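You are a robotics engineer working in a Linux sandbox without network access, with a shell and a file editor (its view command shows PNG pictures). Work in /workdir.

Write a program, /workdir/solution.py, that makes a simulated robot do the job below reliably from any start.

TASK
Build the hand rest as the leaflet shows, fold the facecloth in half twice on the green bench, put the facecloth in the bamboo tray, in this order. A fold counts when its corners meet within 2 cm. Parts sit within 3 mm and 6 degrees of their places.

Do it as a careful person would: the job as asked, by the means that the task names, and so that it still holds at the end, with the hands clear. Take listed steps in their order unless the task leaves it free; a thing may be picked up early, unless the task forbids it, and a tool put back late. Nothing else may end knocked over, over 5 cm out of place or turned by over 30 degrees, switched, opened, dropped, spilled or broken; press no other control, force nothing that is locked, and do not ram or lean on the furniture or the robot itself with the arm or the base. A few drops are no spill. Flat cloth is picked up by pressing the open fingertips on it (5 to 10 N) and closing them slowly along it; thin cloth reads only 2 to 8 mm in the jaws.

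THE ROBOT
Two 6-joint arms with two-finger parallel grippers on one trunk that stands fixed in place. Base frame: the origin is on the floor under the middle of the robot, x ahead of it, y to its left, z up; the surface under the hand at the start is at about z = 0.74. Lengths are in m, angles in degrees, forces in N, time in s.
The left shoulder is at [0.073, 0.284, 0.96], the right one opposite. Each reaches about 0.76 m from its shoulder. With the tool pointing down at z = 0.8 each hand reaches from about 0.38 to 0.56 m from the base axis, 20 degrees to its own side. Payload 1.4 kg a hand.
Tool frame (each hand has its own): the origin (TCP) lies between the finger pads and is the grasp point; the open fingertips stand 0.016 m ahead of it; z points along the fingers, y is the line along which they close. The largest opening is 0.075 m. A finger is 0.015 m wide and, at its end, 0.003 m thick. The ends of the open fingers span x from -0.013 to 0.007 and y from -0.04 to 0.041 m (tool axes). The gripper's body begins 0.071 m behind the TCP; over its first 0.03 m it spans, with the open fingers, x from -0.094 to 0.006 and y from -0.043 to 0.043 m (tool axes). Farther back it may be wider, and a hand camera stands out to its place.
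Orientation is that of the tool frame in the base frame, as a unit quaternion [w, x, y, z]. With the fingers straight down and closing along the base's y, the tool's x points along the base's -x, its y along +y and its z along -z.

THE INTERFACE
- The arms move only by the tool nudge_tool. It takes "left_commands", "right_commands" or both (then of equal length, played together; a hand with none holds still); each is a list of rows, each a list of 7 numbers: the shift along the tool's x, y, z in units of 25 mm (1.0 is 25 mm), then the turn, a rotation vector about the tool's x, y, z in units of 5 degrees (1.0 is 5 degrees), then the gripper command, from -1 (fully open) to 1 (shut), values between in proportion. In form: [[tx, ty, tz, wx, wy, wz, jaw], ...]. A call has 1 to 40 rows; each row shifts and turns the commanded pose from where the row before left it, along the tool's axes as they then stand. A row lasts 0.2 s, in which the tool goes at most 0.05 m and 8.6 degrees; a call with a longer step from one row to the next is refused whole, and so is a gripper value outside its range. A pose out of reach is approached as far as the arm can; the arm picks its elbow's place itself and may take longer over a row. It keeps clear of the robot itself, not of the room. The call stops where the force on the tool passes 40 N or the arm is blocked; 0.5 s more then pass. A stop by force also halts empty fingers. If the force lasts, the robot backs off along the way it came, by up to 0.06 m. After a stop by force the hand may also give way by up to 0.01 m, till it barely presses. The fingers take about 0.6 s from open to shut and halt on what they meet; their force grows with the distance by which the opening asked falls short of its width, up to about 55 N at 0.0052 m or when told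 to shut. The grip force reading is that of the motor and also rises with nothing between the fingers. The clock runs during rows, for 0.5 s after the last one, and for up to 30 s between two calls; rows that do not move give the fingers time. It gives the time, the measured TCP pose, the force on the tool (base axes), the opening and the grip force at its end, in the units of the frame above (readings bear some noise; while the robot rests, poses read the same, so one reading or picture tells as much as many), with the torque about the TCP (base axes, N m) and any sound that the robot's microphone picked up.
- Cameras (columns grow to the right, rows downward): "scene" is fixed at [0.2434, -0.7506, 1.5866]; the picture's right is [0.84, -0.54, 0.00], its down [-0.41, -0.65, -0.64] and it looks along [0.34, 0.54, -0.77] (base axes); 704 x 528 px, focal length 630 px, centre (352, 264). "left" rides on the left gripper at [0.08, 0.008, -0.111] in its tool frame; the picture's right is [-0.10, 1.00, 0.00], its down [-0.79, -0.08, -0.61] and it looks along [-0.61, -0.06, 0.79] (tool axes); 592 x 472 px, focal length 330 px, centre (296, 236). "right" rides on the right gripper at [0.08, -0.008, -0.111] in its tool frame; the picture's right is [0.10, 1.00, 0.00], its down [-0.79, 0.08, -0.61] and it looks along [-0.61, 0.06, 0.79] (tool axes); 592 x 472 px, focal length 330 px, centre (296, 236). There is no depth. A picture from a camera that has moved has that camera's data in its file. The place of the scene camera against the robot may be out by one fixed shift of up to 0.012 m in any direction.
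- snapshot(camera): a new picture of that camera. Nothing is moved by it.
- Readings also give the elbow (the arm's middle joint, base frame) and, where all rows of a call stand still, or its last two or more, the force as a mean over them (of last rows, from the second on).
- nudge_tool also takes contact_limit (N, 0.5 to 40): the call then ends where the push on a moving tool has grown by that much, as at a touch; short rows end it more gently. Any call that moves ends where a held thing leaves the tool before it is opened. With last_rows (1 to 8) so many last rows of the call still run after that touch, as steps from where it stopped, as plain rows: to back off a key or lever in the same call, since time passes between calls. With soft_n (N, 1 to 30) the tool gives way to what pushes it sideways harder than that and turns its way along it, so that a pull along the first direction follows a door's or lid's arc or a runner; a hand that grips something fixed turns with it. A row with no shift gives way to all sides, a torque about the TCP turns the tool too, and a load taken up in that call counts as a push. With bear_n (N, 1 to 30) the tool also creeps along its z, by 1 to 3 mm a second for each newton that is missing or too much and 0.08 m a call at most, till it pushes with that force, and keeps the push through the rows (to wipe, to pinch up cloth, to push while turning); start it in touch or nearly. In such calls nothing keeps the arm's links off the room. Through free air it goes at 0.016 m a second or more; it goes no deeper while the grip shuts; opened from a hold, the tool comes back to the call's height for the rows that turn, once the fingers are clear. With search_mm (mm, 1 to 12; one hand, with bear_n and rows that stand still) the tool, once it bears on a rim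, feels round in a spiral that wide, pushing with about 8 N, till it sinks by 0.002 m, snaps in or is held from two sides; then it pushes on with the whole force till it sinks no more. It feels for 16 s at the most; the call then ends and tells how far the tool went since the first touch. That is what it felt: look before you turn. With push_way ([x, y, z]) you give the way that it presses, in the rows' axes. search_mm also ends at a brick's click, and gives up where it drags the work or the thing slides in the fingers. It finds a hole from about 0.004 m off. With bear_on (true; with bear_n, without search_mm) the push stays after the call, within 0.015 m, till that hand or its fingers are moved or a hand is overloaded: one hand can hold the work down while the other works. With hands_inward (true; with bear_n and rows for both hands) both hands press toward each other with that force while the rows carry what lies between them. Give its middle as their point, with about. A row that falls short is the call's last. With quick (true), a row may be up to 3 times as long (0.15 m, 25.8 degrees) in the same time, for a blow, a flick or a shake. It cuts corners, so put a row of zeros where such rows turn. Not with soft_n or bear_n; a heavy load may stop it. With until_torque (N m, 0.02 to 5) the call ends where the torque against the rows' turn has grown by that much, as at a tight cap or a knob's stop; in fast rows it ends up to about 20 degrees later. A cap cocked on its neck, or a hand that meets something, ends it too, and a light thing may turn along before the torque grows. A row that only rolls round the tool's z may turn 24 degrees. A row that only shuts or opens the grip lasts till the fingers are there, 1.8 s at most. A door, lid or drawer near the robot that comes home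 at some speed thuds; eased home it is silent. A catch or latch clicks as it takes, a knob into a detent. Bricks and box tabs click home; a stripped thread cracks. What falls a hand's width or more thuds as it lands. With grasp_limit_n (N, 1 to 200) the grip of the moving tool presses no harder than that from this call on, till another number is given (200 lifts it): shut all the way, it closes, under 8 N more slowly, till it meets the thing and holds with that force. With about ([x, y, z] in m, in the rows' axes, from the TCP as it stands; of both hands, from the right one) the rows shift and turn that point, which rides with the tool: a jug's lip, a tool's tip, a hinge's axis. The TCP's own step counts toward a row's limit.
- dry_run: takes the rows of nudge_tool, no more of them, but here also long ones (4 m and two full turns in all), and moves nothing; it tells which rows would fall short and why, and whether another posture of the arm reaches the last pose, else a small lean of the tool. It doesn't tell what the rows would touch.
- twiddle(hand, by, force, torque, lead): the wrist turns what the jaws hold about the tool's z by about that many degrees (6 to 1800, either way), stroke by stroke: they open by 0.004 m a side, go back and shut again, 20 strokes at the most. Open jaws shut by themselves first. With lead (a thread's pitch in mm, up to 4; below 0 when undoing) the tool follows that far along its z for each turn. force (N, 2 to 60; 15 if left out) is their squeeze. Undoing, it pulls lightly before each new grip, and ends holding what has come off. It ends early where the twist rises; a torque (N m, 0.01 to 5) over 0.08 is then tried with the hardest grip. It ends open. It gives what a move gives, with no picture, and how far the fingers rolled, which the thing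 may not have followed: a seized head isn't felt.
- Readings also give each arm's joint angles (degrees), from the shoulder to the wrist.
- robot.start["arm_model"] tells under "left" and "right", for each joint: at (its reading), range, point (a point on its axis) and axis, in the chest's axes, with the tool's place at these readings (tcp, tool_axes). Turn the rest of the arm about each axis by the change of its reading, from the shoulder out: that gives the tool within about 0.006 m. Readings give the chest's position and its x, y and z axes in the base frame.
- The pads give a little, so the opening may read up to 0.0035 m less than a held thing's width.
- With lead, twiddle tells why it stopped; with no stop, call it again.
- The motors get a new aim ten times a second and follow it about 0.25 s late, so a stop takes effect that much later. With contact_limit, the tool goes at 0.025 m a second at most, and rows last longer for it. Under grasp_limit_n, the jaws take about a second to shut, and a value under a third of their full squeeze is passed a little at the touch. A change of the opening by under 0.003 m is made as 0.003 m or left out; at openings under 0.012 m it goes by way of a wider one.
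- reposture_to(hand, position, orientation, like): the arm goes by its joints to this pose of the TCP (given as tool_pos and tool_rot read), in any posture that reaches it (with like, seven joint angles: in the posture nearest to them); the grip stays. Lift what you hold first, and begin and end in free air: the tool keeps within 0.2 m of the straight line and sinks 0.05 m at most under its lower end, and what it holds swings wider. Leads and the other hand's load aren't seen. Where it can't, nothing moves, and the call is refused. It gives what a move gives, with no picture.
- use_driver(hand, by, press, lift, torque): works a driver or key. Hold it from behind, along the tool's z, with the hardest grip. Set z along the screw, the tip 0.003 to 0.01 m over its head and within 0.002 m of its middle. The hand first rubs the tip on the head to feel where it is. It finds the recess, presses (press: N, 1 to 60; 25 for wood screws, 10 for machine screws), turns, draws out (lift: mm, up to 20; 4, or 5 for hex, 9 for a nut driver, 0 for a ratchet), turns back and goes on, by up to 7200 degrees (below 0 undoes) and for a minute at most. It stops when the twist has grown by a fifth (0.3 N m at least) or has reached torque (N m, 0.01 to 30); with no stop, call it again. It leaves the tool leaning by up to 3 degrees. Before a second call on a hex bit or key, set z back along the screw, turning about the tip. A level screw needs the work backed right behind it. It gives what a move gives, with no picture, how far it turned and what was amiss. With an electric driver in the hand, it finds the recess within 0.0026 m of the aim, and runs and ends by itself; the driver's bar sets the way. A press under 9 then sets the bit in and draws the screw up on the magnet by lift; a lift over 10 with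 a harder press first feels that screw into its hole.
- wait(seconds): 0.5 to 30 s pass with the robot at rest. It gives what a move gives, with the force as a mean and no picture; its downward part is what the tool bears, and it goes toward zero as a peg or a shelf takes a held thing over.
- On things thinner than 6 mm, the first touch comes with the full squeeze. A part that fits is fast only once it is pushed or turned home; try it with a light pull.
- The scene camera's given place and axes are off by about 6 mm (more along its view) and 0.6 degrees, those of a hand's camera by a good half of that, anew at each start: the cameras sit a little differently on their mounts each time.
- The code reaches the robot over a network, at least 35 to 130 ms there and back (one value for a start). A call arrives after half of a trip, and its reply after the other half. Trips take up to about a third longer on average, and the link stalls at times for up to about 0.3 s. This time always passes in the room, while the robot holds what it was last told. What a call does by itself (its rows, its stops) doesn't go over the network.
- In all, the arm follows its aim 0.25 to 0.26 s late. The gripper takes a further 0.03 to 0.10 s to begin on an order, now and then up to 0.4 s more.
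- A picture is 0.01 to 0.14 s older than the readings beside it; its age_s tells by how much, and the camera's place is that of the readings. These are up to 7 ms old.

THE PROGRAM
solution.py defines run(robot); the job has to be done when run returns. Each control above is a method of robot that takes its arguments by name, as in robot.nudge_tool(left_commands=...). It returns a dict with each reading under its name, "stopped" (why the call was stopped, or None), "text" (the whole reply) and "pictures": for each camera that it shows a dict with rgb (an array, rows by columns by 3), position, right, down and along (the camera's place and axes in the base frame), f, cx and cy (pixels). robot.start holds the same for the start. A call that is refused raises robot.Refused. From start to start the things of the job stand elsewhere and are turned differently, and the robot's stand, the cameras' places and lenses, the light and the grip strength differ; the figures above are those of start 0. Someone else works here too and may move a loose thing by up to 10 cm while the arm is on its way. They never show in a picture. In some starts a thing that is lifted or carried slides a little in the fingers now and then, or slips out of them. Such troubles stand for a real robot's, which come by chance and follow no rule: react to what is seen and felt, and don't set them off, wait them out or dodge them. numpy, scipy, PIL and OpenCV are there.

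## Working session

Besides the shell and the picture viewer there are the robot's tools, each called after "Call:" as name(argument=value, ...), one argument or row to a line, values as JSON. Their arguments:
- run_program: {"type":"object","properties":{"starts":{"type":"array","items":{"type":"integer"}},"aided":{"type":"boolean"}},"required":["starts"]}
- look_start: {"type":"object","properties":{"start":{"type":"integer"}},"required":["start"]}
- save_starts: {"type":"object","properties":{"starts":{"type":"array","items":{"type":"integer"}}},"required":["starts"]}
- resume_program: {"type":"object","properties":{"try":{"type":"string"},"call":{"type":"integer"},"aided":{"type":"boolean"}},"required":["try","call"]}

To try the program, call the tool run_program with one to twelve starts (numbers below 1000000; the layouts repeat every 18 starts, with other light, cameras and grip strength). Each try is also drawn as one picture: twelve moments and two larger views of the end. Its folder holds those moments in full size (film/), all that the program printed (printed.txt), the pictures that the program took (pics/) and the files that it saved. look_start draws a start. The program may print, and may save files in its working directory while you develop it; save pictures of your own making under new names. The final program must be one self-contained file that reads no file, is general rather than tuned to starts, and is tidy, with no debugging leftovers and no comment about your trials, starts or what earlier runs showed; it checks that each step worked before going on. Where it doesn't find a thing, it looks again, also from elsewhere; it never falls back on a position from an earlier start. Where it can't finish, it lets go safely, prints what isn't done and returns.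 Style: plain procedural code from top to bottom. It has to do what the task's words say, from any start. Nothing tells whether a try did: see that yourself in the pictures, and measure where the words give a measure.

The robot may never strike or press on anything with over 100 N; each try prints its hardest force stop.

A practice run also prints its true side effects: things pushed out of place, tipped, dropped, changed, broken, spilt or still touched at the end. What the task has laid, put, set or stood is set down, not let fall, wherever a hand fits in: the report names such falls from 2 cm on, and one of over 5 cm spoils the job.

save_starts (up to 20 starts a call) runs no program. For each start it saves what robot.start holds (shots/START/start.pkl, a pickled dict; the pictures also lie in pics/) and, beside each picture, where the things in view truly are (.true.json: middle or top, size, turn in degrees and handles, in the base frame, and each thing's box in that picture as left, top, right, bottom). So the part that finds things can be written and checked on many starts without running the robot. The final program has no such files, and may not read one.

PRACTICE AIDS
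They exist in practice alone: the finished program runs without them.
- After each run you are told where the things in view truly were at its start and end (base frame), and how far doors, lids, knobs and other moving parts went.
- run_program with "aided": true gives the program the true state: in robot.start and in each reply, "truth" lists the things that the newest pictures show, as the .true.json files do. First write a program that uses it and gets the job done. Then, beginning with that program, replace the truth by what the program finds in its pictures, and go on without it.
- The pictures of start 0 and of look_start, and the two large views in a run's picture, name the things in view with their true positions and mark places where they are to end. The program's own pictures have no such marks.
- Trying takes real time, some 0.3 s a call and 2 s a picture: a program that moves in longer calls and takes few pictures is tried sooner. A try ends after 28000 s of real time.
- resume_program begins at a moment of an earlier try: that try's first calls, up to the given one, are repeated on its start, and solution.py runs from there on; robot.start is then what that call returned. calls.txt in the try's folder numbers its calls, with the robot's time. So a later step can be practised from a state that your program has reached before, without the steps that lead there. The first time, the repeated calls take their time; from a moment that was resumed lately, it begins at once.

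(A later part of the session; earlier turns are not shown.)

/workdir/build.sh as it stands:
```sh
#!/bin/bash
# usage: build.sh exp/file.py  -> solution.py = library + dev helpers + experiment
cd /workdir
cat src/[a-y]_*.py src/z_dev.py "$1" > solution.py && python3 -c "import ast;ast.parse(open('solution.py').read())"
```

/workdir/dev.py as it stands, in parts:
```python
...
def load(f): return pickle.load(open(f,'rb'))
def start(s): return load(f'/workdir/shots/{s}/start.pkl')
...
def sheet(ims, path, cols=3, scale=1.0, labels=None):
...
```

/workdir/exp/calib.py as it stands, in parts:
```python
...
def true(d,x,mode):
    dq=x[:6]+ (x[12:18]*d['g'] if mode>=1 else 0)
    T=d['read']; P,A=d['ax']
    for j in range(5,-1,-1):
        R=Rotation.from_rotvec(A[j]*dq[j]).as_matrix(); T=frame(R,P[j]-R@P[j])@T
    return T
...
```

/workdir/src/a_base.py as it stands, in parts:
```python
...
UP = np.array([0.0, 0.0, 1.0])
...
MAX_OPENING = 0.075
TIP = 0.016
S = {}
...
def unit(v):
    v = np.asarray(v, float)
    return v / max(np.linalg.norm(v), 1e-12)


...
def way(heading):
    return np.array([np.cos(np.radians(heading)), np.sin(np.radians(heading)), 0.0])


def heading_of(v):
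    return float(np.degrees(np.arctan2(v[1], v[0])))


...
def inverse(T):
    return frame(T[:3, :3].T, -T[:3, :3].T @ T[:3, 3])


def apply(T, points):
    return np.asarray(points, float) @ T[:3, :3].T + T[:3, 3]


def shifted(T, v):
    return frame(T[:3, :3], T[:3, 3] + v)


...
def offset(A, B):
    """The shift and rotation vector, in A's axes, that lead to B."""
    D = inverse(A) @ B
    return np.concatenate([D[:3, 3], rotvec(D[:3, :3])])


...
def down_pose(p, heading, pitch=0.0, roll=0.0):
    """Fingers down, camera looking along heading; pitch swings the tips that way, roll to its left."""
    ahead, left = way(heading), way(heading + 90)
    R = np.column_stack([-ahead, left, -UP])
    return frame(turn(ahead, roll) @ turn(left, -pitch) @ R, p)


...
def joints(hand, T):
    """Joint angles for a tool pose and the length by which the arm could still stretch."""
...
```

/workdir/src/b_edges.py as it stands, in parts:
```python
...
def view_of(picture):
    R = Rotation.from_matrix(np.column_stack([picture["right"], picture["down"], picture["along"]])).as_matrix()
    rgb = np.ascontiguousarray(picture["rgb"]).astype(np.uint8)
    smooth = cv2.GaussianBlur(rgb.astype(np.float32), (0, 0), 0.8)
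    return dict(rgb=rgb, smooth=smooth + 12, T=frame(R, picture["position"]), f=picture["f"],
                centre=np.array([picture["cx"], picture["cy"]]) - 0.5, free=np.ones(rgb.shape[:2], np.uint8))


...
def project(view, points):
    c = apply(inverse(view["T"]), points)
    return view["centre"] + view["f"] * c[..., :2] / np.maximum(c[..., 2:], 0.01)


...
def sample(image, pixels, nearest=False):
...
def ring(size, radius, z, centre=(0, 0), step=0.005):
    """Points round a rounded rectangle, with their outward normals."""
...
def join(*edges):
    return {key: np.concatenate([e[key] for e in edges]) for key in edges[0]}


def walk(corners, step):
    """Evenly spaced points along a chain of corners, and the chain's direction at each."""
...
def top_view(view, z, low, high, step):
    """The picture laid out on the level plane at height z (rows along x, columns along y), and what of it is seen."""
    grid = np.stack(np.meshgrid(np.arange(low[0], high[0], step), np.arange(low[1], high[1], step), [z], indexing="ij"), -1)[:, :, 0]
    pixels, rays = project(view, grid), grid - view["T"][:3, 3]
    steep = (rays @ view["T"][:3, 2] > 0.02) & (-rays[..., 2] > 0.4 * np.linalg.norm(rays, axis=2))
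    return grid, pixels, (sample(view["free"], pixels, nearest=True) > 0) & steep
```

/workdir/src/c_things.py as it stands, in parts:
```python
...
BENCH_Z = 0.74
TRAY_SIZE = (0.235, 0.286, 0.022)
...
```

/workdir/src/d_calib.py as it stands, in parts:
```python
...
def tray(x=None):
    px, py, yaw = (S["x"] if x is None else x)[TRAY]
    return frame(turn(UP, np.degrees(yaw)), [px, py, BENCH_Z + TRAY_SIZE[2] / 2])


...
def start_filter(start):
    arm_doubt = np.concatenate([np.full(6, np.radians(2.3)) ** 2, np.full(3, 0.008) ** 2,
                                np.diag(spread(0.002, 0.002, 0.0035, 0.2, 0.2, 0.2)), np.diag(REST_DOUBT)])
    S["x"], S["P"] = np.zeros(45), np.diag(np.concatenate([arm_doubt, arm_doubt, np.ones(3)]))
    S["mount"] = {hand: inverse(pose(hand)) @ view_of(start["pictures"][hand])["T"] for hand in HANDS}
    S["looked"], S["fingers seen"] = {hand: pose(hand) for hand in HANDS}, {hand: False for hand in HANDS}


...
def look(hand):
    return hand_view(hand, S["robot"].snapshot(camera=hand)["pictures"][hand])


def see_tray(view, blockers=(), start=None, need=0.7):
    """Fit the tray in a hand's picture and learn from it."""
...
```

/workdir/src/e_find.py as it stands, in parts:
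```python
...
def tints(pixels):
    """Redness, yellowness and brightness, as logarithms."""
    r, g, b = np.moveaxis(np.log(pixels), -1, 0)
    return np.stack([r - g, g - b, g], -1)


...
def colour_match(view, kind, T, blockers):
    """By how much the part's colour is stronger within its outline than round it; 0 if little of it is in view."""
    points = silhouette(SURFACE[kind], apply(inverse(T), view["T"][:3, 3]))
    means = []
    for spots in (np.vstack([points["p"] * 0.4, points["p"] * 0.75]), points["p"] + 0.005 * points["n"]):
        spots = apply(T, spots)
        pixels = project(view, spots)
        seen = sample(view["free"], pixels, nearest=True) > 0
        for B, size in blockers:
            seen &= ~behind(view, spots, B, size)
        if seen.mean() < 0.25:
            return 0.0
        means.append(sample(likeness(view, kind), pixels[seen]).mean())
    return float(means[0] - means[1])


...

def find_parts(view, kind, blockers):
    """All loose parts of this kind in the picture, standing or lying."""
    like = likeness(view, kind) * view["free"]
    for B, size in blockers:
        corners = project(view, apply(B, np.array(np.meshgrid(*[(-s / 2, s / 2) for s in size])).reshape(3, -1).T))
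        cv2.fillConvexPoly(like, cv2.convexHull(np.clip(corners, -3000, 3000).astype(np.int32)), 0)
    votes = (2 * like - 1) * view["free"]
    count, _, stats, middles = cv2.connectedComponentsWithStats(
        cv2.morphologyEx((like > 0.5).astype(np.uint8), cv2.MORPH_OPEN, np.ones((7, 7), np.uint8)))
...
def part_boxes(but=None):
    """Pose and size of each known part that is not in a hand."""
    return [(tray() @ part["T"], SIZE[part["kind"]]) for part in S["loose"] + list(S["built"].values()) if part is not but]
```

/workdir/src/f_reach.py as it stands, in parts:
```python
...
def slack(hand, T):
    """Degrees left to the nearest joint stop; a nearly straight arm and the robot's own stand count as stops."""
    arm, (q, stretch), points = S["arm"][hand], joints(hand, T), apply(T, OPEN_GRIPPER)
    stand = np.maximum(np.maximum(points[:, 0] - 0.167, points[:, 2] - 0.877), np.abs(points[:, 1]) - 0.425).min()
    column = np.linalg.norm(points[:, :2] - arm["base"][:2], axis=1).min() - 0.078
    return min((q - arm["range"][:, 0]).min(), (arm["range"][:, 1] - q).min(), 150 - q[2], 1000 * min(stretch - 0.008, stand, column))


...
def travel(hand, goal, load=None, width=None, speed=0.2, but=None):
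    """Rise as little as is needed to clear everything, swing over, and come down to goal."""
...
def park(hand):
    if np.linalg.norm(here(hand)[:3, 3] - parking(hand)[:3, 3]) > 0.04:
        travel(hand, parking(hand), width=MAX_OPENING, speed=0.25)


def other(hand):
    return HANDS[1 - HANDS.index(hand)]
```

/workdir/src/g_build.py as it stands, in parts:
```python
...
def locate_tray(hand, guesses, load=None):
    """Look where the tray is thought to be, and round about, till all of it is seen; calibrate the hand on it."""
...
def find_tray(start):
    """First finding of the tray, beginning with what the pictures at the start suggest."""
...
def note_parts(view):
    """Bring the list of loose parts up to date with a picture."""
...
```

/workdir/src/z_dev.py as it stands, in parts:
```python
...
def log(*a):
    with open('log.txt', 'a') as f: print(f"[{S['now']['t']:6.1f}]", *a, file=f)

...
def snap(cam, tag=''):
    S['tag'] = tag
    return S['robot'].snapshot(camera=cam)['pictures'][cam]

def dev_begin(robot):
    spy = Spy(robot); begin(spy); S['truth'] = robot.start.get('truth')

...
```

View /workdir/pics/a.png

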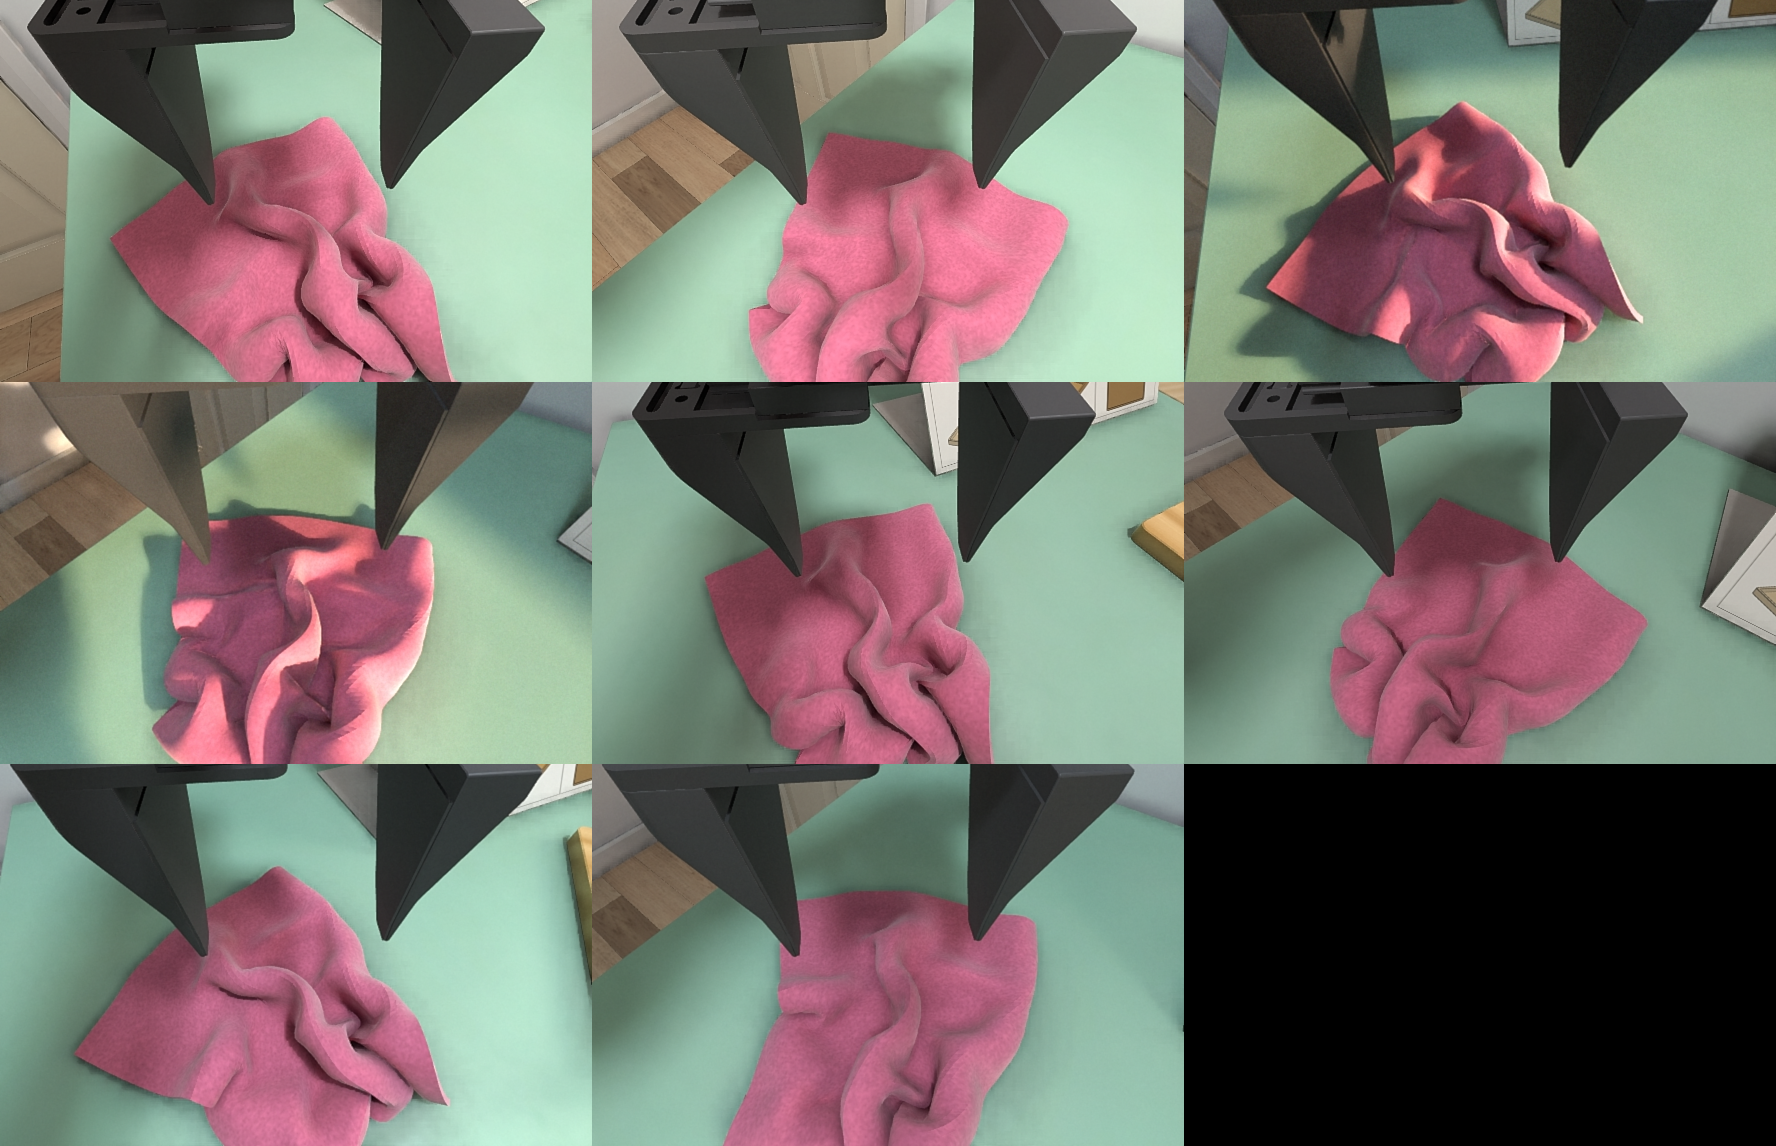

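```bash
cd /workdir && grep -v "closed\|bear\|lifted\|both" runs/005_start14/log.txt | cut -c1-330; grep -v "closed\|bear\|lifted\|both" runs/005_start10/log.txt | cut -c1-330 | tail -3; python3 - <<'E'
exec(open('/workdir/dev.py').read())
ims=[]
for s in (14,10):
    for f in sorted(glob.glob(f'/workdir/runs/005_start{s}/snap_00[4679]*')):
        r=load(f); im=r['pic']['rgb'].copy()
        ims.append(im[::-1,::-1] if r['cam']!='scene' else im[:472,:592])
sheet(ims,'/workdir/pics/a.png',4,0.8)
E
```

```text
[   0.0] start {'centre': [0.527, 0.176, 0.755], 'top_z': 0.797, 'own_corners': [[0.461, 0.195, 0.743], [0.442, 0.087, 0.752], [0.649, 0.195, 0.743], [0.519, 0.343, 0.745]], 'lies_open': 0.48} sides [0.11  0.234 0.197 0.159]
[   0.0] drag [-0.179 -0.155  0.   ] 18.048589496421698
[  15.1] dragged    l p=[ 0.313  -0.0065  0.7798] err=[-1.4  1.9  2.5] rot=[0.3 0.5 0.2] F=[1.3, -1.1, 0.8] open=0.0058 ff=48.5 stop=None
[  20.9] dragged {'centre': [0.357, 0.034, 0.749], 'top_z': 0.785, 'own_corners': [[0.251, 0.058, 0.707], [0.268, -0.037, 0.748], [0.493, 0.035, 0.743], [0.405, 0.216, 0.745]], 'lies_open': 0.58} sides [0.105 0.236 0.201 0.224]
[  20.9] right [0.4694 0.0432 0.746 ] 7.401874715795794
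[  20.9] left [0.3968 0.1924 0.746 ] 40.31991614066824
[  42.5] hang {'centre': [0.447, 0.249, 0.87], 'top_z': 1.07, 'own_corners': [[0.438, 0.38, 0.802], [0.386, 0.152, 0.743], [0.452, 0.327, 0.842], [0.437, 0.274, 1.054]], 'lies_open': 0.21} sides [0.241 0.212 0.219 0.273]
[  49.8] laid {'centre': [0.446, 0.257, 0.754], 'top_z': 0.78, 'own_corners': [[0.504, 0.371, 0.744], [0.41, 0.187, 0.743], [0.557, 0.345, 0.743], [0.299, 0.284, 0.761]], 'lies_open': 0.43} sides [0.207 0.216 0.266 0.223]
[  55.9] end {'centre': [0.447, 0.258, 0.752], 'top_z': 0.778, 'own_corners': [[0.504, 0.371, 0.743], [0.411, 0.187, 0.743], [0.558, 0.345, 0.743], [0.278, 0.321, 0.743]], 'lies_open': 0.46} sides [0.206 0.216 0.281 0.231]
[  46.4] hang {'centre': [0.428, 0.126, 0.948], 'top_z': 1.078, 'own_corners': [[0.431, 0.255, 0.805], [0.382, 0.03, 0.798], [0.481, 0.084, 1.017], [0.446, 0.255, 1.051]], 'lies_open': 0.16} sides [0.23  0.246 0.178 0.246]
[  53.7] laid {'centre': [0.376, 0.123, 0.749], 'top_z': 0.775, 'own_corners': [[0.515, 0.258, 0.744], [0.435, 0.055, 0.743], [0.354, 0.056, 0.748], [0.307, 0.262, 0.751]], 'lies_open': 0.7} sides [0.218 0.081 0.211 0.208]
[  59.8] end {'centre': [0.375, 0.122, 0.746], 'top_z': 0.767, 'own_corners': [[0.515, 0.258, 0.744], [0.436, 0.055, 0.743], [0.351, 0.016, 0.749], [0.318, 0.274, 0.749]], 'lies_open': 0.75} sides [0.218 0.094 0.26  0.198]
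```

View /workdir/pics/a.png

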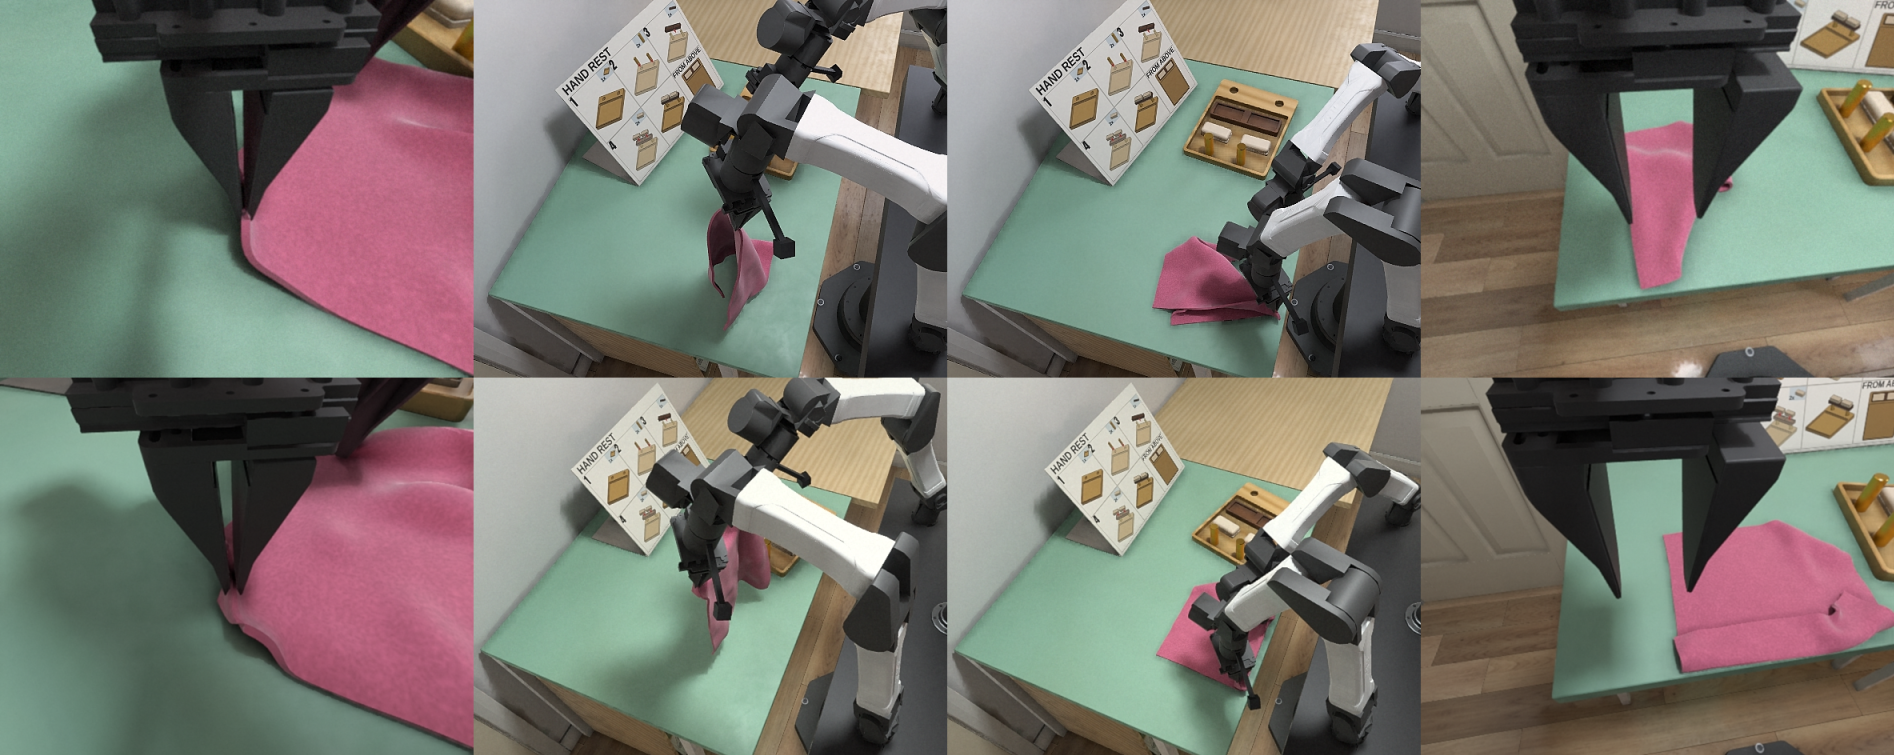

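```bash
cd /workdir && cat > exp/t18.py <<'E'
exec(open('/workdir/dev.py').read())
print(S['arm']['left']['range'], S['arm']['left']['links'], S['arm']['left']['wrist'], S['arm']['left']['base'])
def tip_pose(p,heading,pitch=0,roll=0):
    T=down_pose(p,heading,pitch,roll); return shifted(T,-TIP*T[:3,2])
b=S['arm']['right']['base']*[1,1,0]
for z in (0.742,0.80,0.90,0.98,1.04,1.08):
    out=[]
    for r in np.arange(0.2,0.75,0.04):
        ok=[p for p in range(-30,85,3) if slack('right',tip_pose(b+r*way(45)+z*UP,45,p))>4]
        out.append(f"{r:.2f}:{min(ok,key=abs) if ok else '-'}")
    print(z,' '.join(out))
for s in range(18):
    st=start(s); 
    j=json.load(open(glob.glob(f'/workdir/shots/{s}/pics/*scene*.true.json')[0]))
    al=[]
    for f in glob.glob(f'/workdir/shots/{s}/pics/*.true.json'):
        j=json.load(open(f)); al+= j if isinstance(j,list) else j.get('things',[])
    g=lambda n,k: next((t for t in al if t['name']==n and k in t),None)
    B=g('green bench','top'); T=g('bamboo tray','centre'); L=g('hand rest leaflet','centre'); C=g('facecloth','centre')
    print(s,'bench',B and (B['top'][:2],B['yaw']),'tray',T and (T['centre'][:2],T['yaw']),'leaf',L and (L['centre'][:2],L['yaw']),'cloth',C and (C['centre'][:2],np.array(C['own_corners'])[[1,2,3],:2].tolist()))
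E
python3 exp/t18.py
```

```text
[[-148.  173.]
 [ -88.  118.]
 [   2.  175.]
 [ -88.   88.]
 [   2.  178.]
 [-118.  118.]] [np.float64(0.2639930550107619), np.float64(0.25225566383958953), np.float64(0.07405085910175732)] [-0.044   0.0001 -0.1663] [0.0599 0.3    0.96  ]
0.742 0.20:- 0.24:-21 0.28:-3 0.32:0 0.36:0 0.40:0 0.44:0 0.48:3 0.52:12 0.56:18 0.60:27 0.64:39 0.68:48 0.72:60
0.8 0.20:- 0.24:0 0.28:0 0.32:0 0.36:0 0.40:0 0.44:0 0.48:3 0.52:12 0.56:21 0.60:30 0.64:39 0.68:48 0.72:60
0.9 0.20:0 0.24:0 0.28:0 0.32:0 0.36:0 0.40:0 0.44:3 0.48:12 0.52:18 0.56:27 0.60:36 0.64:45 0.68:54 0.72:63
0.98 0.20:0 0.24:0 0.28:0 0.32:0 0.36:3 0.40:9 0.44:12 0.48:21 0.52:27 0.56:36 0.60:42 0.64:51 0.68:60 0.72:69
1.04 0.20:- 0.24:12 0.28:12 0.32:12 0.36:15 0.40:18 0.44:21 0.48:30 0.52:36 0.56:42 0.60:51 0.64:57 0.68:66 0.72:75
1.08 0.20:- 0.24:21 0.28:21 0.32:21 0.36:21 0.40:24 0.44:27 0.48:36 0.52:42 0.56:48 0.60:54 0.64:63 0.68:72 0.72:81
0 bench ([0.578, -0.053], -90.0) tray ([0.458, -0.396], 154.0) leaf None cloth ([0.479, 0.193], [[0.363, 0.136], [0.596, 0.139], [0.561, 0.338]])
1 bench ([0.527, 0.047], -90.0) tray ([0.429, -0.182], 21.0) leaf None cloth ([0.492, 0.267], [[0.378, 0.243], [0.595, 0.233], [0.546, 0.401]])
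2 bench ([0.627, 0.097], -90.0) tray ([0.486, -0.264], 86.0) leaf None cloth ([0.556, 0.329], [[0.434, 0.289], [0.672, 0.252], [0.67, 0.454]])
3 bench ([0.527, -0.003], -90.0) tray ([0.463, -0.252], 172.0) leaf None cloth ([0.455, 0.152], [[0.347, 0.086], [0.584, 0.103], [0.496, 0.302]])
4 bench ([0.527, 0.047], -90.0) tray ([0.356, -0.226], 7.0) leaf None cloth ([0.444, 0.223], [[0.324, 0.183], [0.549, 0.159], [0.55, 0.353]])
5 bench ([0.577, 0.097], -90.0) tray ([0.417, -0.247], -26.0) leaf None cloth ([0.455, 0.301], [[0.335, 0.263], [0.56, 0.239], [0.562, 0.43]])
6 bench ([0.527, -0.053], -90.0) tray ([0.415, -0.438], 72.0) leaf None cloth ([0.457, 0.2], [[0.362, 0.113], [0.58, 0.188], [0.479, 0.362]])
7 bench ([0.528, -0.053], -90.0) tray ([0.384, -0.246], -133.0) leaf ([0.725, -0.24], -88.0) cloth ([0.491, 0.147], [[0.39, 0.068], [0.618, 0.127], [0.521, 0.304]])
8 bench ([0.577, 0.047], -90.0) tray ([0.393, -0.184], -97.0) leaf None cloth ([0.488, 0.209], [[0.362, 0.186], [0.592, 0.112], [0.598, 0.328]])
9 bench ([0.528, -0.003], -90.0) tray ([0.418, -0.31], -163.0) leaf ([0.736, -0.192], -89.0) cloth ([0.443, 0.22], [[0.347, 0.139], [0.578, 0.213], [0.466, 0.386]])
10 bench ([0.627, -0.003], -90.0) tray ([0.442, -0.221], 165.0) leaf None cloth ([0.57, 0.23], [[0.443, 0.211], [0.668, 0.152], [0.678, 0.354]])
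11 bench ([0.477, 0.147], -90.0) tray ([0.327, -0.253], 68.0) leaf ([0.689, 0.003], -95.0) cloth ([0.372, 0.307], [[0.298, 0.205], [0.494, 0.32], [0.371, 0.47]])
12 bench ([0.627, -0.003], -90.0) tray None leaf None cloth ([0.592, 0.169], [[0.471, 0.131], [0.702, 0.104], [0.695, 0.296]])
13 bench ([0.528, -0.003], -90.0) tray ([0.345, -0.42], -76.0) leaf ([0.699, -0.156], -106.0) cloth ([0.428, 0.211], [[0.33, 0.128], [0.55, 0.196], [0.456, 0.372]])
14 bench ([0.628, -0.003], -90.0) tray ([0.497, -0.207], 174.0) leaf None cloth ([0.527, 0.176], [[0.442, 0.087], [0.649, 0.195], [0.519, 0.343]])
15 bench ([0.477, -0.003], -90.0) tray ([0.33, -0.3], -152.0) leaf ([0.669, -0.084], -91.0) cloth ([0.472, 0.189], [[0.364, 0.121], [0.588, 0.155], [0.527, 0.345]])
16 bench ([0.577, -0.053], -90.0) tray ([0.487, -0.305], -1.0) leaf None cloth ([0.58, 0.101], [[0.469, 0.034], [0.7, 0.062], [0.654, 0.25]])
17 bench ([0.375, 0.512], -45.0) tray ([0.512, 0.098], -46.0) leaf ([0.592, 0.516], -63.0) cloth ([0.235, 0.62], [[0.246, 0.496], [0.314, 0.724], [0.114, 0.746]])
```

```bash
cd /workdir && cat > src/h_cloth.py <<'E'


# ---------------------------------------------------------------- seeing the cloth and the free bench

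CLOTH_Z = BENCH_Z + 0.004
MAP_LOW, MAP_HIGH, MAP_STEP = np.array([-0.05, -0.55]), np.array([0.95, 0.95]), 0.0025
UNSEEN, GREEN, PINK, PALE, OTHER = range(5)


def colours(view):
    """Each pixel's class: the bench's green, the cloth's pink, the leaflet's white, or something else."""
    red, yellow, light = np.moveaxis(tints(view["smooth"]), -1, 0)
    green = (red < -0.05) & (yellow - red > 0.14)
    pink = (red - yellow > 0.3) & (red > 0.2)
    pale = (np.abs(red + yellow) < 0.3) & (light > 4.5)
    return (np.select([pink, green, pale], [PINK, GREEN, PALE], OTHER) * view["free"]).astype(np.uint8)


def chart(view, z=CLOTH_Z):
    """The picture's classes laid out on the bench."""
    _, pixels, seen = top_view(view, z, MAP_LOW, MAP_HIGH, MAP_STEP)
    return sample(colours(view), pixels, nearest=True) * seen


def cells(points):
    """The chart's column and row for places on the bench."""
    return ((np.asarray(points)[..., :2] - MAP_LOW) / MAP_STEP)[..., ::-1]


def places(columns_rows, z=CLOTH_Z):
    xy = MAP_LOW + MAP_STEP * np.asarray(columns_rows, float)[..., ::-1]
    return np.concatenate([xy, np.full_like(xy[..., :1], z)], -1)


def disc(radius):
    return cv2.getStructuringElement(cv2.MORPH_ELLIPSE, (2 * int(round(radius / MAP_STEP)) + 1,) * 2)


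def cloth_in(classes):
    """The cloth in a chart: its cells, outline, area and middle, and the places where it runs out of sight."""
    pink = cv2.morphologyEx((classes == PINK).astype(np.uint8), cv2.MORPH_CLOSE, disc(0.0025))
    contours = cv2.findContours(pink, cv2.RETR_EXTERNAL, cv2.CHAIN_APPROX_NONE)[0]
    contour = max(contours, key=cv2.contourArea, default=None)
    if contour is None or cv2.contourArea(contour) * MAP_STEP ** 2 < 0.003:
        return None
    mask = cv2.drawContours(np.zeros_like(pink), [contour], 0, 1, -1)
    outline = places(contour[:, 0])
    hidden = sample(cv2.dilate((classes == UNSEEN).astype(np.uint8), disc(0.005)), contour[:, 0], nearest=True) > 0
    return dict(mask=mask, outline=outline, area=mask.sum() * MAP_STEP ** 2, hidden=outline[hidden],
                middle=places(np.argwhere(mask).mean(0)[::-1]))


def lookout(hand, target, avoid=None):
    """A high pose from which the camera sees the bench round target as steeply and as freely as may be."""
    base, options = S["arm"][hand]["base"], []
    for swing in range(-90, 91, 30):
        for pitch in range(-30, 31, 10):
            for roll in range(-30, 31, 10):
                R = down_pose([0, 0, 0], heading_of(target - base) + swing, pitch, roll)
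                ray = apply(R @ S["mount"][hand], unit([0, -0.27, 1])) - (R @ S["mount"][hand])[:3, 3]
                for distance in (0.55, 0.48):
                    T = shifted(R, target - distance * ray - (R @ S["mount"][hand])[:3, 3])
                    cost = np.degrees(np.arccos(-ray[2])) + 150 * (0.55 - distance) + 0.05 * abs(swing)
                    cost += 20 * max(0, 6 - slack(hand, T)) + 500 * max(0, 0.2 - T[0, 3])
                    if avoid is not None:
                        cost += max(0, 60 - np.degrees(np.linalg.norm(offset(avoid, T)[3:])))
                    options.append((cost, T))
    return min(options, key=lambda option: option[0])[1]
E
cat > exp/t19.py <<'E'
exec(open('/workdir/dev.py').read())
import time
for h,t in (('left',(0.45,0.1)),('left',(0.58,0.2)),('left',(0.235,0.62)),('right',(0.45,0.1)),('left',(0.35,0.3)),('right',(0.4,-0.1))):
    t0=time.time(); tg=np.array([*t,0.74]); T=lookout(h,tg); C=T@S['mount'][h]
    r=tg-C[:3,3]
    print(h,t,T[:3,3],'cam',C[:3,3],'tilt',np.degrees(np.arccos(-unit(r)[2])).round(),'d',np.linalg.norm(r).round(2),joints(h,T)[0].round(),round(slack(h,T)),round(time.time()-t0,2))
PAL=np.array([[0,0,0],[60,170,90],[255,80,160],[255,255,255],[110,90,60]],np.uint8)
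ims=[]
for f in [f'/workdir/runs/003_start{s}/snap_005_left_look.pkl' for s in (0,13,4,7)]+[glob.glob(f'/workdir/runs/011_start{s}/snap_001*')[0] for s in (17,19,22,23,24,27,29,33)]:
    r=load(f); v=view_of(r['pic']); ims+= [v['rgb'],PAL[colours(v)]]
sheet(ims,'/workdir/pics/a.png',6,0.5)
E
python3 exp/t19.py
```

```text
left (0.45, 0.1) [0.3456 0.1363 1.0698] cam [0.3292 0.1867 1.1964] tilt 18.0 d 0.48 [ 49.   5.  87.  77. 116. -67.] 11 0.12
left (0.58, 0.2) [0.3835 0.2254 1.1076] cam [0.3326 0.2733 1.2257] tilt 28.0 d 0.55 [ 34.  -1.  87.  73. 120. -67.] 15 0.13
left (0.235, 0.62) [0.1959 0.5166 1.0698] cam [0.1451 0.5015 1.1964] tilt 18.0 d 0.48 [-33.  -9. 100.  81. 117. -60.] 7 0.1
right (0.45, 0.1) [ 0.3035 -0.0335  1.1079] cam [ 0.2891 -0.101   1.226 ] tilt 28.0 d 0.55 [ 66.   5.  81.  72. 119. -69.] 16 0.1
left (0.35, 0.3) [0.2459 0.4044 1.055 ] cam [0.2154 0.4846 1.1621] tilt 28.0 d 0.48 [ -25.  -31.  112.   80.   82. -114.] 4 0.1
right (0.4, -0.1) [ 0.298  -0.1427  1.0701] cam [ 0.2848 -0.1932  1.1966] tilt 18.0 d 0.48 [ 56.  -4.  95.  79. 117. -63.] 9 0.11
```

View /workdir/pics/a.png

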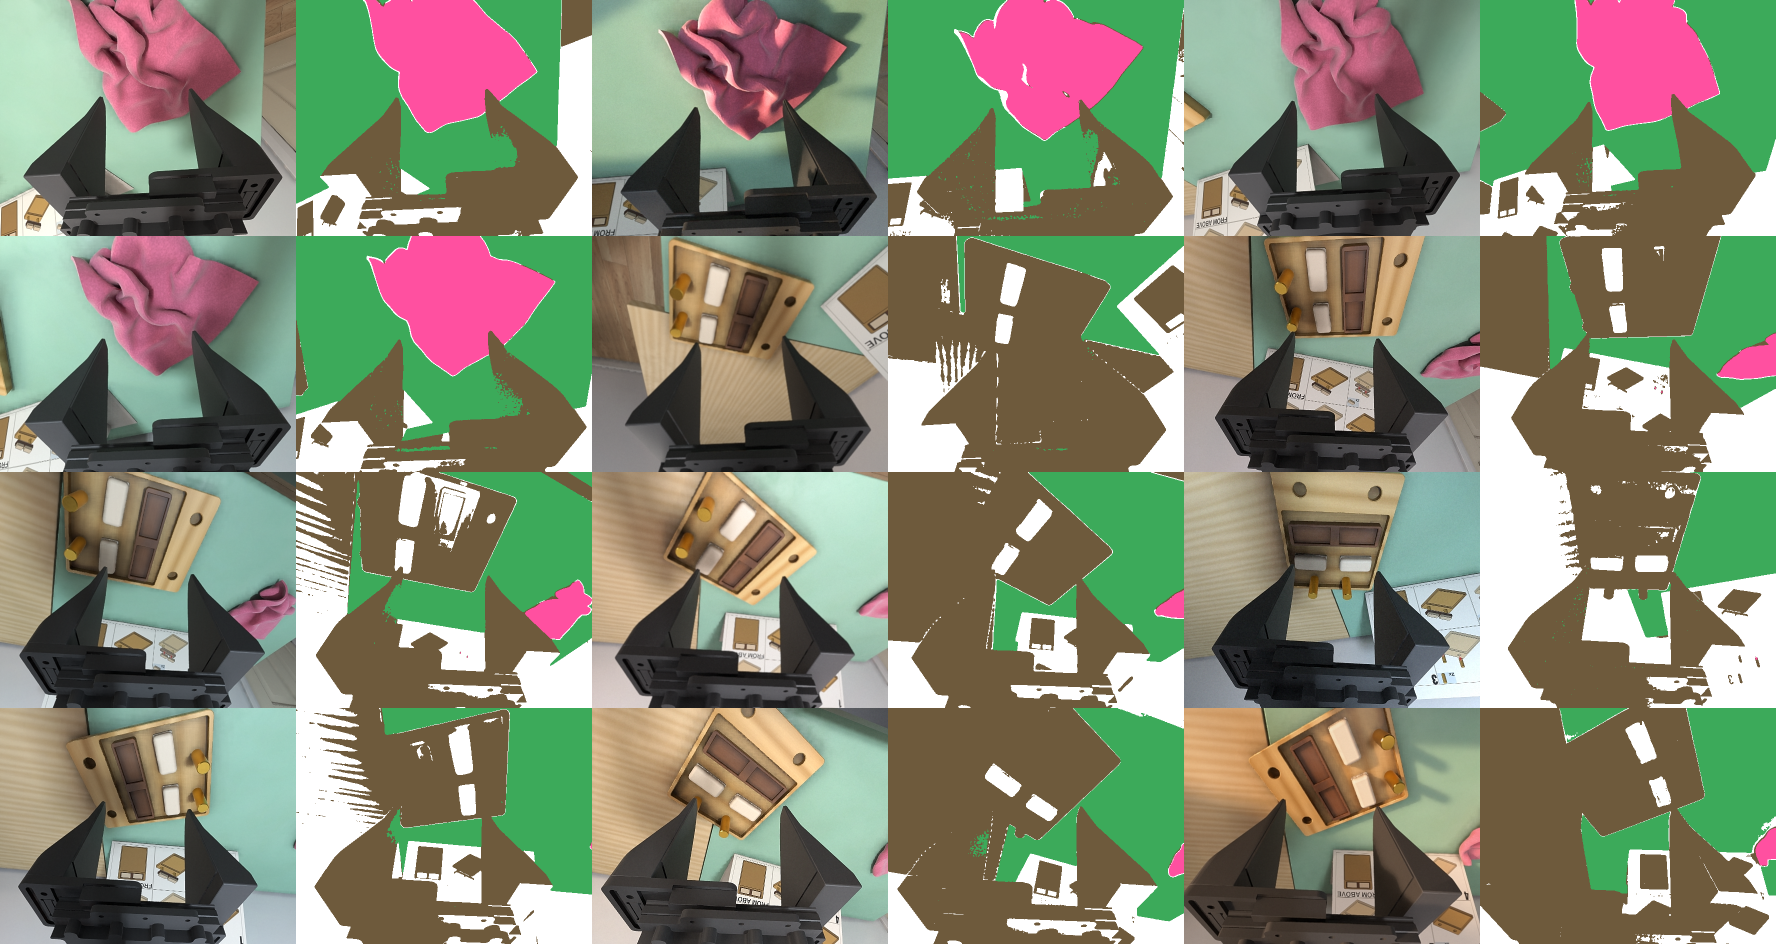

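```bash
cd /workdir && python3 - <<'E'
exec(open('/workdir/dev.py').read())
# colour statistics of cloth / bench / wood from the start pictures
for s in range(18):
    st=start(s); out=[]
    al=[]
    for f in glob.glob(f'/workdir/shots/{s}/pics/*.true.json'):
        j=json.load(open(f)); al+= j if isinstance(j,list) else j.get('things',[])
    C=next(t for t in al if t['name']=='facecloth')
    for cam in ('left','scene'):
        v=view_of(st['pictures'][cam]); t=tints(v['smooth'])
        pts=np.array(C['centre'])+np.array([[x,y,0] for x in np.linspace(-.05,.05,15) for y in np.linspace(-.05,.05,15)])
        u=project(v,pts); c=sample(t.astype(np.float32),u); c=c[(c[:,0]>0.15)&(u[:,0]>0)&(u[:,0]<592)&(u[:,1]>0)&(u[:,1]<472)]
        if len(c)>50: out.append((cam[0],np.percentile(c[:,0],[5,50]).round(2).tolist(),np.percentile(c[:,1],[50,95]).round(2).tolist()))
        g=t[(t[...,0]<-0.08)&(t[...,2]>4)]
        if len(g)>3000: out.append(('g',np.percentile(g[:,0],[10,50,90]).round(2).tolist(),np.percentile(g[:,1],[5,50,95]).round(2).tolist()))
    print(s,*out)
r=load(glob.glob('/workdir/runs/011_start33/snap_001*')[0]); v=view_of(r['pic']); t=tints(v['smooth']); print(t[255:300:6,575].round(2), v['rgb'][255:300:6,575])
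E
```

```text
0 ('l', [0.4, 0.53], [-0.15, -0.1]) ('g', [-0.2, -0.19, -0.17], [0.12, 0.14, 0.16]) ('s', [0.29, 0.51], [-0.17, -0.1]) ('g', [-0.25, -0.23, -0.21], [0.1, 0.12, 0.14])
1 ('l', [0.38, 0.53], [-0.16, -0.11]) ('g', [-0.23, -0.21, -0.19], [0.11, 0.13, 0.17]) ('s', [0.4, 0.59], [-0.14, -0.05]) ('g', [-0.21, -0.19, -0.15], [0.15, 0.17, 0.23])
2 ('l', [0.37, 0.48], [-0.16, -0.08]) ('g', [-0.22, -0.2, -0.19], [0.12, 0.13, 0.19]) ('s', [0.48, 0.58], [-0.18, -0.12]) ('g', [-0.23, -0.21, -0.19], [0.11, 0.12, 0.19])
3 ('l', [0.38, 0.52], [-0.15, -0.09]) ('g', [-0.25, -0.23, -0.22], [0.12, 0.13, 0.16]) ('s', [0.3, 0.51], [-0.16, -0.07]) ('g', [-0.26, -0.24, -0.18], [0.09, 0.12, 0.17])
4 ('l', [0.4, 0.57], [-0.19, -0.11]) ('g', [-0.21, -0.2, -0.17], [0.1, 0.12, 0.14]) ('s', [0.42, 0.58], [-0.2, -0.13]) ('g', [-0.23, -0.21, -0.16], [0.09, 0.12, 0.16])
5 ('l', [0.41, 0.55], [-0.15, -0.08]) ('g', [-0.21, -0.2, -0.18], [0.13, 0.15, 0.18]) ('s', [0.51, 0.62], [-0.14, -0.1]) ('g', [-0.19, -0.17, -0.14], [0.15, 0.17, 0.2])
6 ('l', [0.41, 0.53], [-0.18, -0.13]) ('g', [-0.22, -0.2, -0.18], [0.1, 0.12, 0.15]) ('s', [0.46, 0.58], [-0.2, -0.15]) ('g', [-0.23, -0.2, -0.17], [0.09, 0.11, 0.14])
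7 ('l', [0.4, 0.52], [-0.15, -0.09]) ('g', [-0.25, -0.23, -0.21], [0.09, 0.1, 0.16]) ('s', [0.16, 0.57], [-0.1, 0.15]) ('g', [-0.16, -0.13, -0.09], [0.14, 0.17, 0.23])
8 ('l', [0.3, 0.56], [-0.11, 0.04]) ('g', [-0.22, -0.17, -0.14], [0.12, 0.19, 0.24]) ('g', [-0.23, -0.17, -0.13], [0.14, 0.21, 0.27])
9 ('l', [0.4, 0.54], [-0.18, -0.12]) ('g', [-0.21, -0.2, -0.18], [0.1, 0.11, 0.14]) ('s', [0.2, 0.44], [-0.18, -0.1]) ('g', [-0.27, -0.25, -0.18], [0.06, 0.1, 0.13])
10 ('g', [-0.22, -0.21, -0.19], [0.1, 0.11, 0.14]) ('s', [0.42, 0.58], [-0.17, -0.11]) ('g', [-0.24, -0.22, -0.2], [0.12, 0.14, 0.17])
11 ('l', [0.31, 0.47], [-0.13, -0.04]) ('g', [-0.3, -0.22, -0.15], [0.02, 0.1, 0.2]) ('s', [0.38, 0.49], [-0.08, 0.0]) ('g', [-0.28, -0.22, -0.13], [0.06, 0.09, 0.21])
12 ('l', [0.28, 0.43], [-0.2, -0.13]) ('g', [-0.27, -0.26, -0.24], [0.07, 0.08, 0.11]) ('s', [0.43, 0.55], [-0.23, -0.19]) ('g', [-0.28, -0.26, -0.23], [0.07, 0.09, 0.11])
13 ('l', [0.33, 0.52], [-0.17, -0.0]) ('g', [-0.27, -0.21, -0.13], [0.06, 0.13, 0.25]) ('s', [0.39, 0.57], [-0.2, -0.05]) ('g', [-0.31, -0.18, -0.08], [-0.08, 0.07, 0.21])
14 ('l', [0.39, 0.57], [-0.18, -0.1]) ('g', [-0.25, -0.23, -0.21], [0.09, 0.11, 0.13]) ('s', [0.46, 0.6], [-0.21, -0.14]) ('g', [-0.25, -0.22, -0.2], [0.08, 0.09, 0.11])
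15 ('l', [0.43, 0.6], [-0.11, -0.03]) ('g', [-0.16, -0.14, -0.12], [0.15, 0.17, 0.21]) ('s', [0.21, 0.5], [-0.14, -0.03]) ('g', [-0.24, -0.22, -0.17], [0.11, 0.14, 0.17])
16 ('l', [0.35, 0.49], [-0.14, -0.08]) ('g', [-0.23, -0.21, -0.18], [0.13, 0.14, 0.19]) ('s', [0.44, 0.56], [-0.19, -0.15]) ('g', [-0.29, -0.23, -0.15], [0.11, 0.13, 0.18])
17 ('g', [-0.21, -0.2, -0.19], [0.09, 0.11, 0.15]) ('s', [0.48, 0.58], [-0.22, -0.18]) ('g', [-0.24, -0.22, -0.2], [0.08, 0.1, 0.14])
[[ 0.56  0.03  4.96]
 [ 0.52 -0.02  5.03]
 [ 0.53 -0.04  5.03]
 [ 0.54 -0.05  4.96]
 [ 0.52 -0.09  4.74]
 [ 0.56 -0.09  4.72]
 [ 0.55 -0.1   4.7 ]
 [ 0.55 -0.13  4.62]] [[238 130 126]
 [246 140 144]
 [248 141 147]
 [239 134 142]
 [182 104 114]
 [182  98 110]
 [178  97 109]
 [166  91 106]]
```

```bash
cd /workdir && python3 - <<'E'
p='src/h_cloth.py'; s=open(p).read()
s=s.replace('UNSEEN, GREEN, PINK, PALE, OTHER = range(5)','UNSEEN, OTHER, GREEN, PINK = range(4)')
old=s[s.index('def colours(view):'):s.index('def chart(')]
new='''def colours(view):
    """Each pixel's class: the bench's green, the cloth's pink or something else."""
    red, yellow, _ = np.moveaxis(tints(view["smooth"]), -1, 0)
    green = (red < -0.04) & (yellow - red > 0.15)
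    pink = (red > 0.14) & (red - 1.6 * yellow > 0.14)
    classes = np.select([pink, green], [PINK, GREEN], OTHER).astype(np.uint8)
    paint_boxes(classes, view, part_boxes(), OTHER)
    return classes * view["free"]


'''
s=s.replace(old,new)
s+='''

def survey(hand, target):
    """Look from above till the whole cloth is seen; gives the cloth."""
    classes, T = None, None
    for _ in range(4):
        T = lookout(hand, target, T)
        travel(hand, T, width=MAX_OPENING, speed=0.25)
        view = look(hand)
        see_tray(view, part_boxes())
        new = chart(view)
        cloth = cloth_in(new)
        if classes is None or (cloth and not len(cloth["hidden"])):
            classes = new
        else:
            classes = np.where(classes == UNSEEN, new, classes)
        note_bench(new)
        cloth = cloth_in(classes)
        log('  survey', hand, cloth and (round(cloth['area'], 4), len(cloth['hidden']), cloth['middle'][:2]))  #dev
        if cloth and len(cloth["hidden"]) < 4:
            break
        if cloth:
            target = (cloth["middle"] + cloth["hidden"].mean(0)) / 2
    S["cloth"] = cloth
    S["chart"] = classes  #dev
    return cloth


def note_bench(classes):
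    """Add a chart to what is known of the bench, and find what stands on it besides the tray."""
    S["bench"] = np.maximum(S["bench"], np.minimum(classes, GREEN))
    free = cv2.morphologyEx((S["bench"] == GREEN).astype(np.uint8), cv2.MORPH_CLOSE, disc(0.008))
    S["free"] = cv2.morphologyEx(free, cv2.MORPH_OPEN, disc(0.012))
    rest = np.zeros_like(free)
    if S["free"].any():
        cv2.fillConvexPoly(rest, cv2.convexHull(cv2.findNonZero(S["free"])), 1)
    corners = apply(tray(), ring(np.add(TRAY_SIZE[:2], 0.09), 0.02, 0)[0])
    cv2.fillConvexPoly(rest, np.round(cells(corners)).astype(np.int32), 0)
    rest = cv2.morphologyEx(rest * (S["bench"] == OTHER) * (1 - free), cv2.MORPH_OPEN, disc(0.015))
    S["distance"] = cv2.distanceTransform(1 - rest, cv2.DIST_L2, 3) * MAP_STEP


def corners_of(cloth, arm=0.03):
    """The outline's corners in turn: place, inward direction, angle and index on the outline."""
    outline = walk(np.vstack([cloth["outline"], cloth["outline"][:1]]), 0.002)[0]
    outline = ndimage.gaussian_filter1d(outline, 1.0, axis=0, mode="wrap")
    if np.cross(outline, np.roll(outline, -1, 0))[:, 2].sum() < 0:
        outline = outline[::-1]
    n = int(arm / 0.002)
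    ahead, back = np.roll(outline, -n, 0) - outline, np.roll(outline, n, 0) - outline
    angles = np.degrees(np.arctan2(np.cross(ahead, back)[:, 2], (ahead * back).sum(1))) % 360
    peaks = np.flatnonzero((angles == ndimage.minimum_filter1d(angles, 2 * n, mode="wrap")) & (angles < 150))
    return outline, [dict(p=outline[k], inward=unit(unit(ahead[k]) + unit(back[k])), angle=angles[k], index=k) for k in peaks]
'''
open(p,'w').write(s)

p='src/e_find.py'; s=open(p).read()
old='''    for B, size in blockers:
        corners = project(view, apply(B, np.array(np.meshgrid(*[(-s / 2, s / 2) for s in size])).reshape(3, -1).T))
        cv2.fillConvexPoly(like, cv2.convexHull(np.clip(corners, -3000, 3000).astype(np.int32)), 0)
'''
s=s.replace(old,'    paint_boxes(like, view, blockers, 0)\n')
s=s.replace('def find_parts(','''def paint_boxes(image, view, boxes, value):
    for B, size in boxes:
        corners = apply(B, np.array(np.meshgrid(*[(-s / 2, s / 2) for s in size])).reshape(3, -1).T)
        if apply(inverse(view["T"]), corners)[:, 2].min() > 0.02:
            cv2.fillConvexPoly(image, cv2.convexHull(np.clip(project(view, corners), -3000, 3000).astype(np.int32)), value)


def find_parts(''')
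open(p,'w').write(s)
E
cat > exp/e8.py <<'E'

def prepare(robot):
    dev_begin(robot); start_filter(S['robot'].start)
    S.update(loose=[], built={}, bamboo={}, bench=0, cloth=None)
    view = find_tray(S['robot'].start); note_parts(view); first = view['hand']
    park(first)
    locate_tray(other(first), [tray()[:3, 3]])
    return first

def run(robot):
    first = prepare(robot)
    park('right')
    c = survey('left', np.array([0.45, 0.25, 0.74]))
    log([ (k['p'][:2].round(3).tolist(), round(k['angle'])) for k in corners_of(c)[1]], cloth()['own_corners'])
    c = survey('left', c['middle'])
    log([ (k['p'][:2].round(3).tolist(), round(k['angle'])) for k in corners_of(c)[1]], cloth()['own_corners'])
    park('left')
    c = survey('right', np.array([0.42, 0.1, 0.74]))
    if c: log([ (k['p'][:2].round(3).tolist(), round(k['angle'])) for k in corners_of(c)[1]], cloth()['own_corners'])
    snap('scene', 'end')
E
./build.sh exp/e8.py
```

```text
(no output)
```

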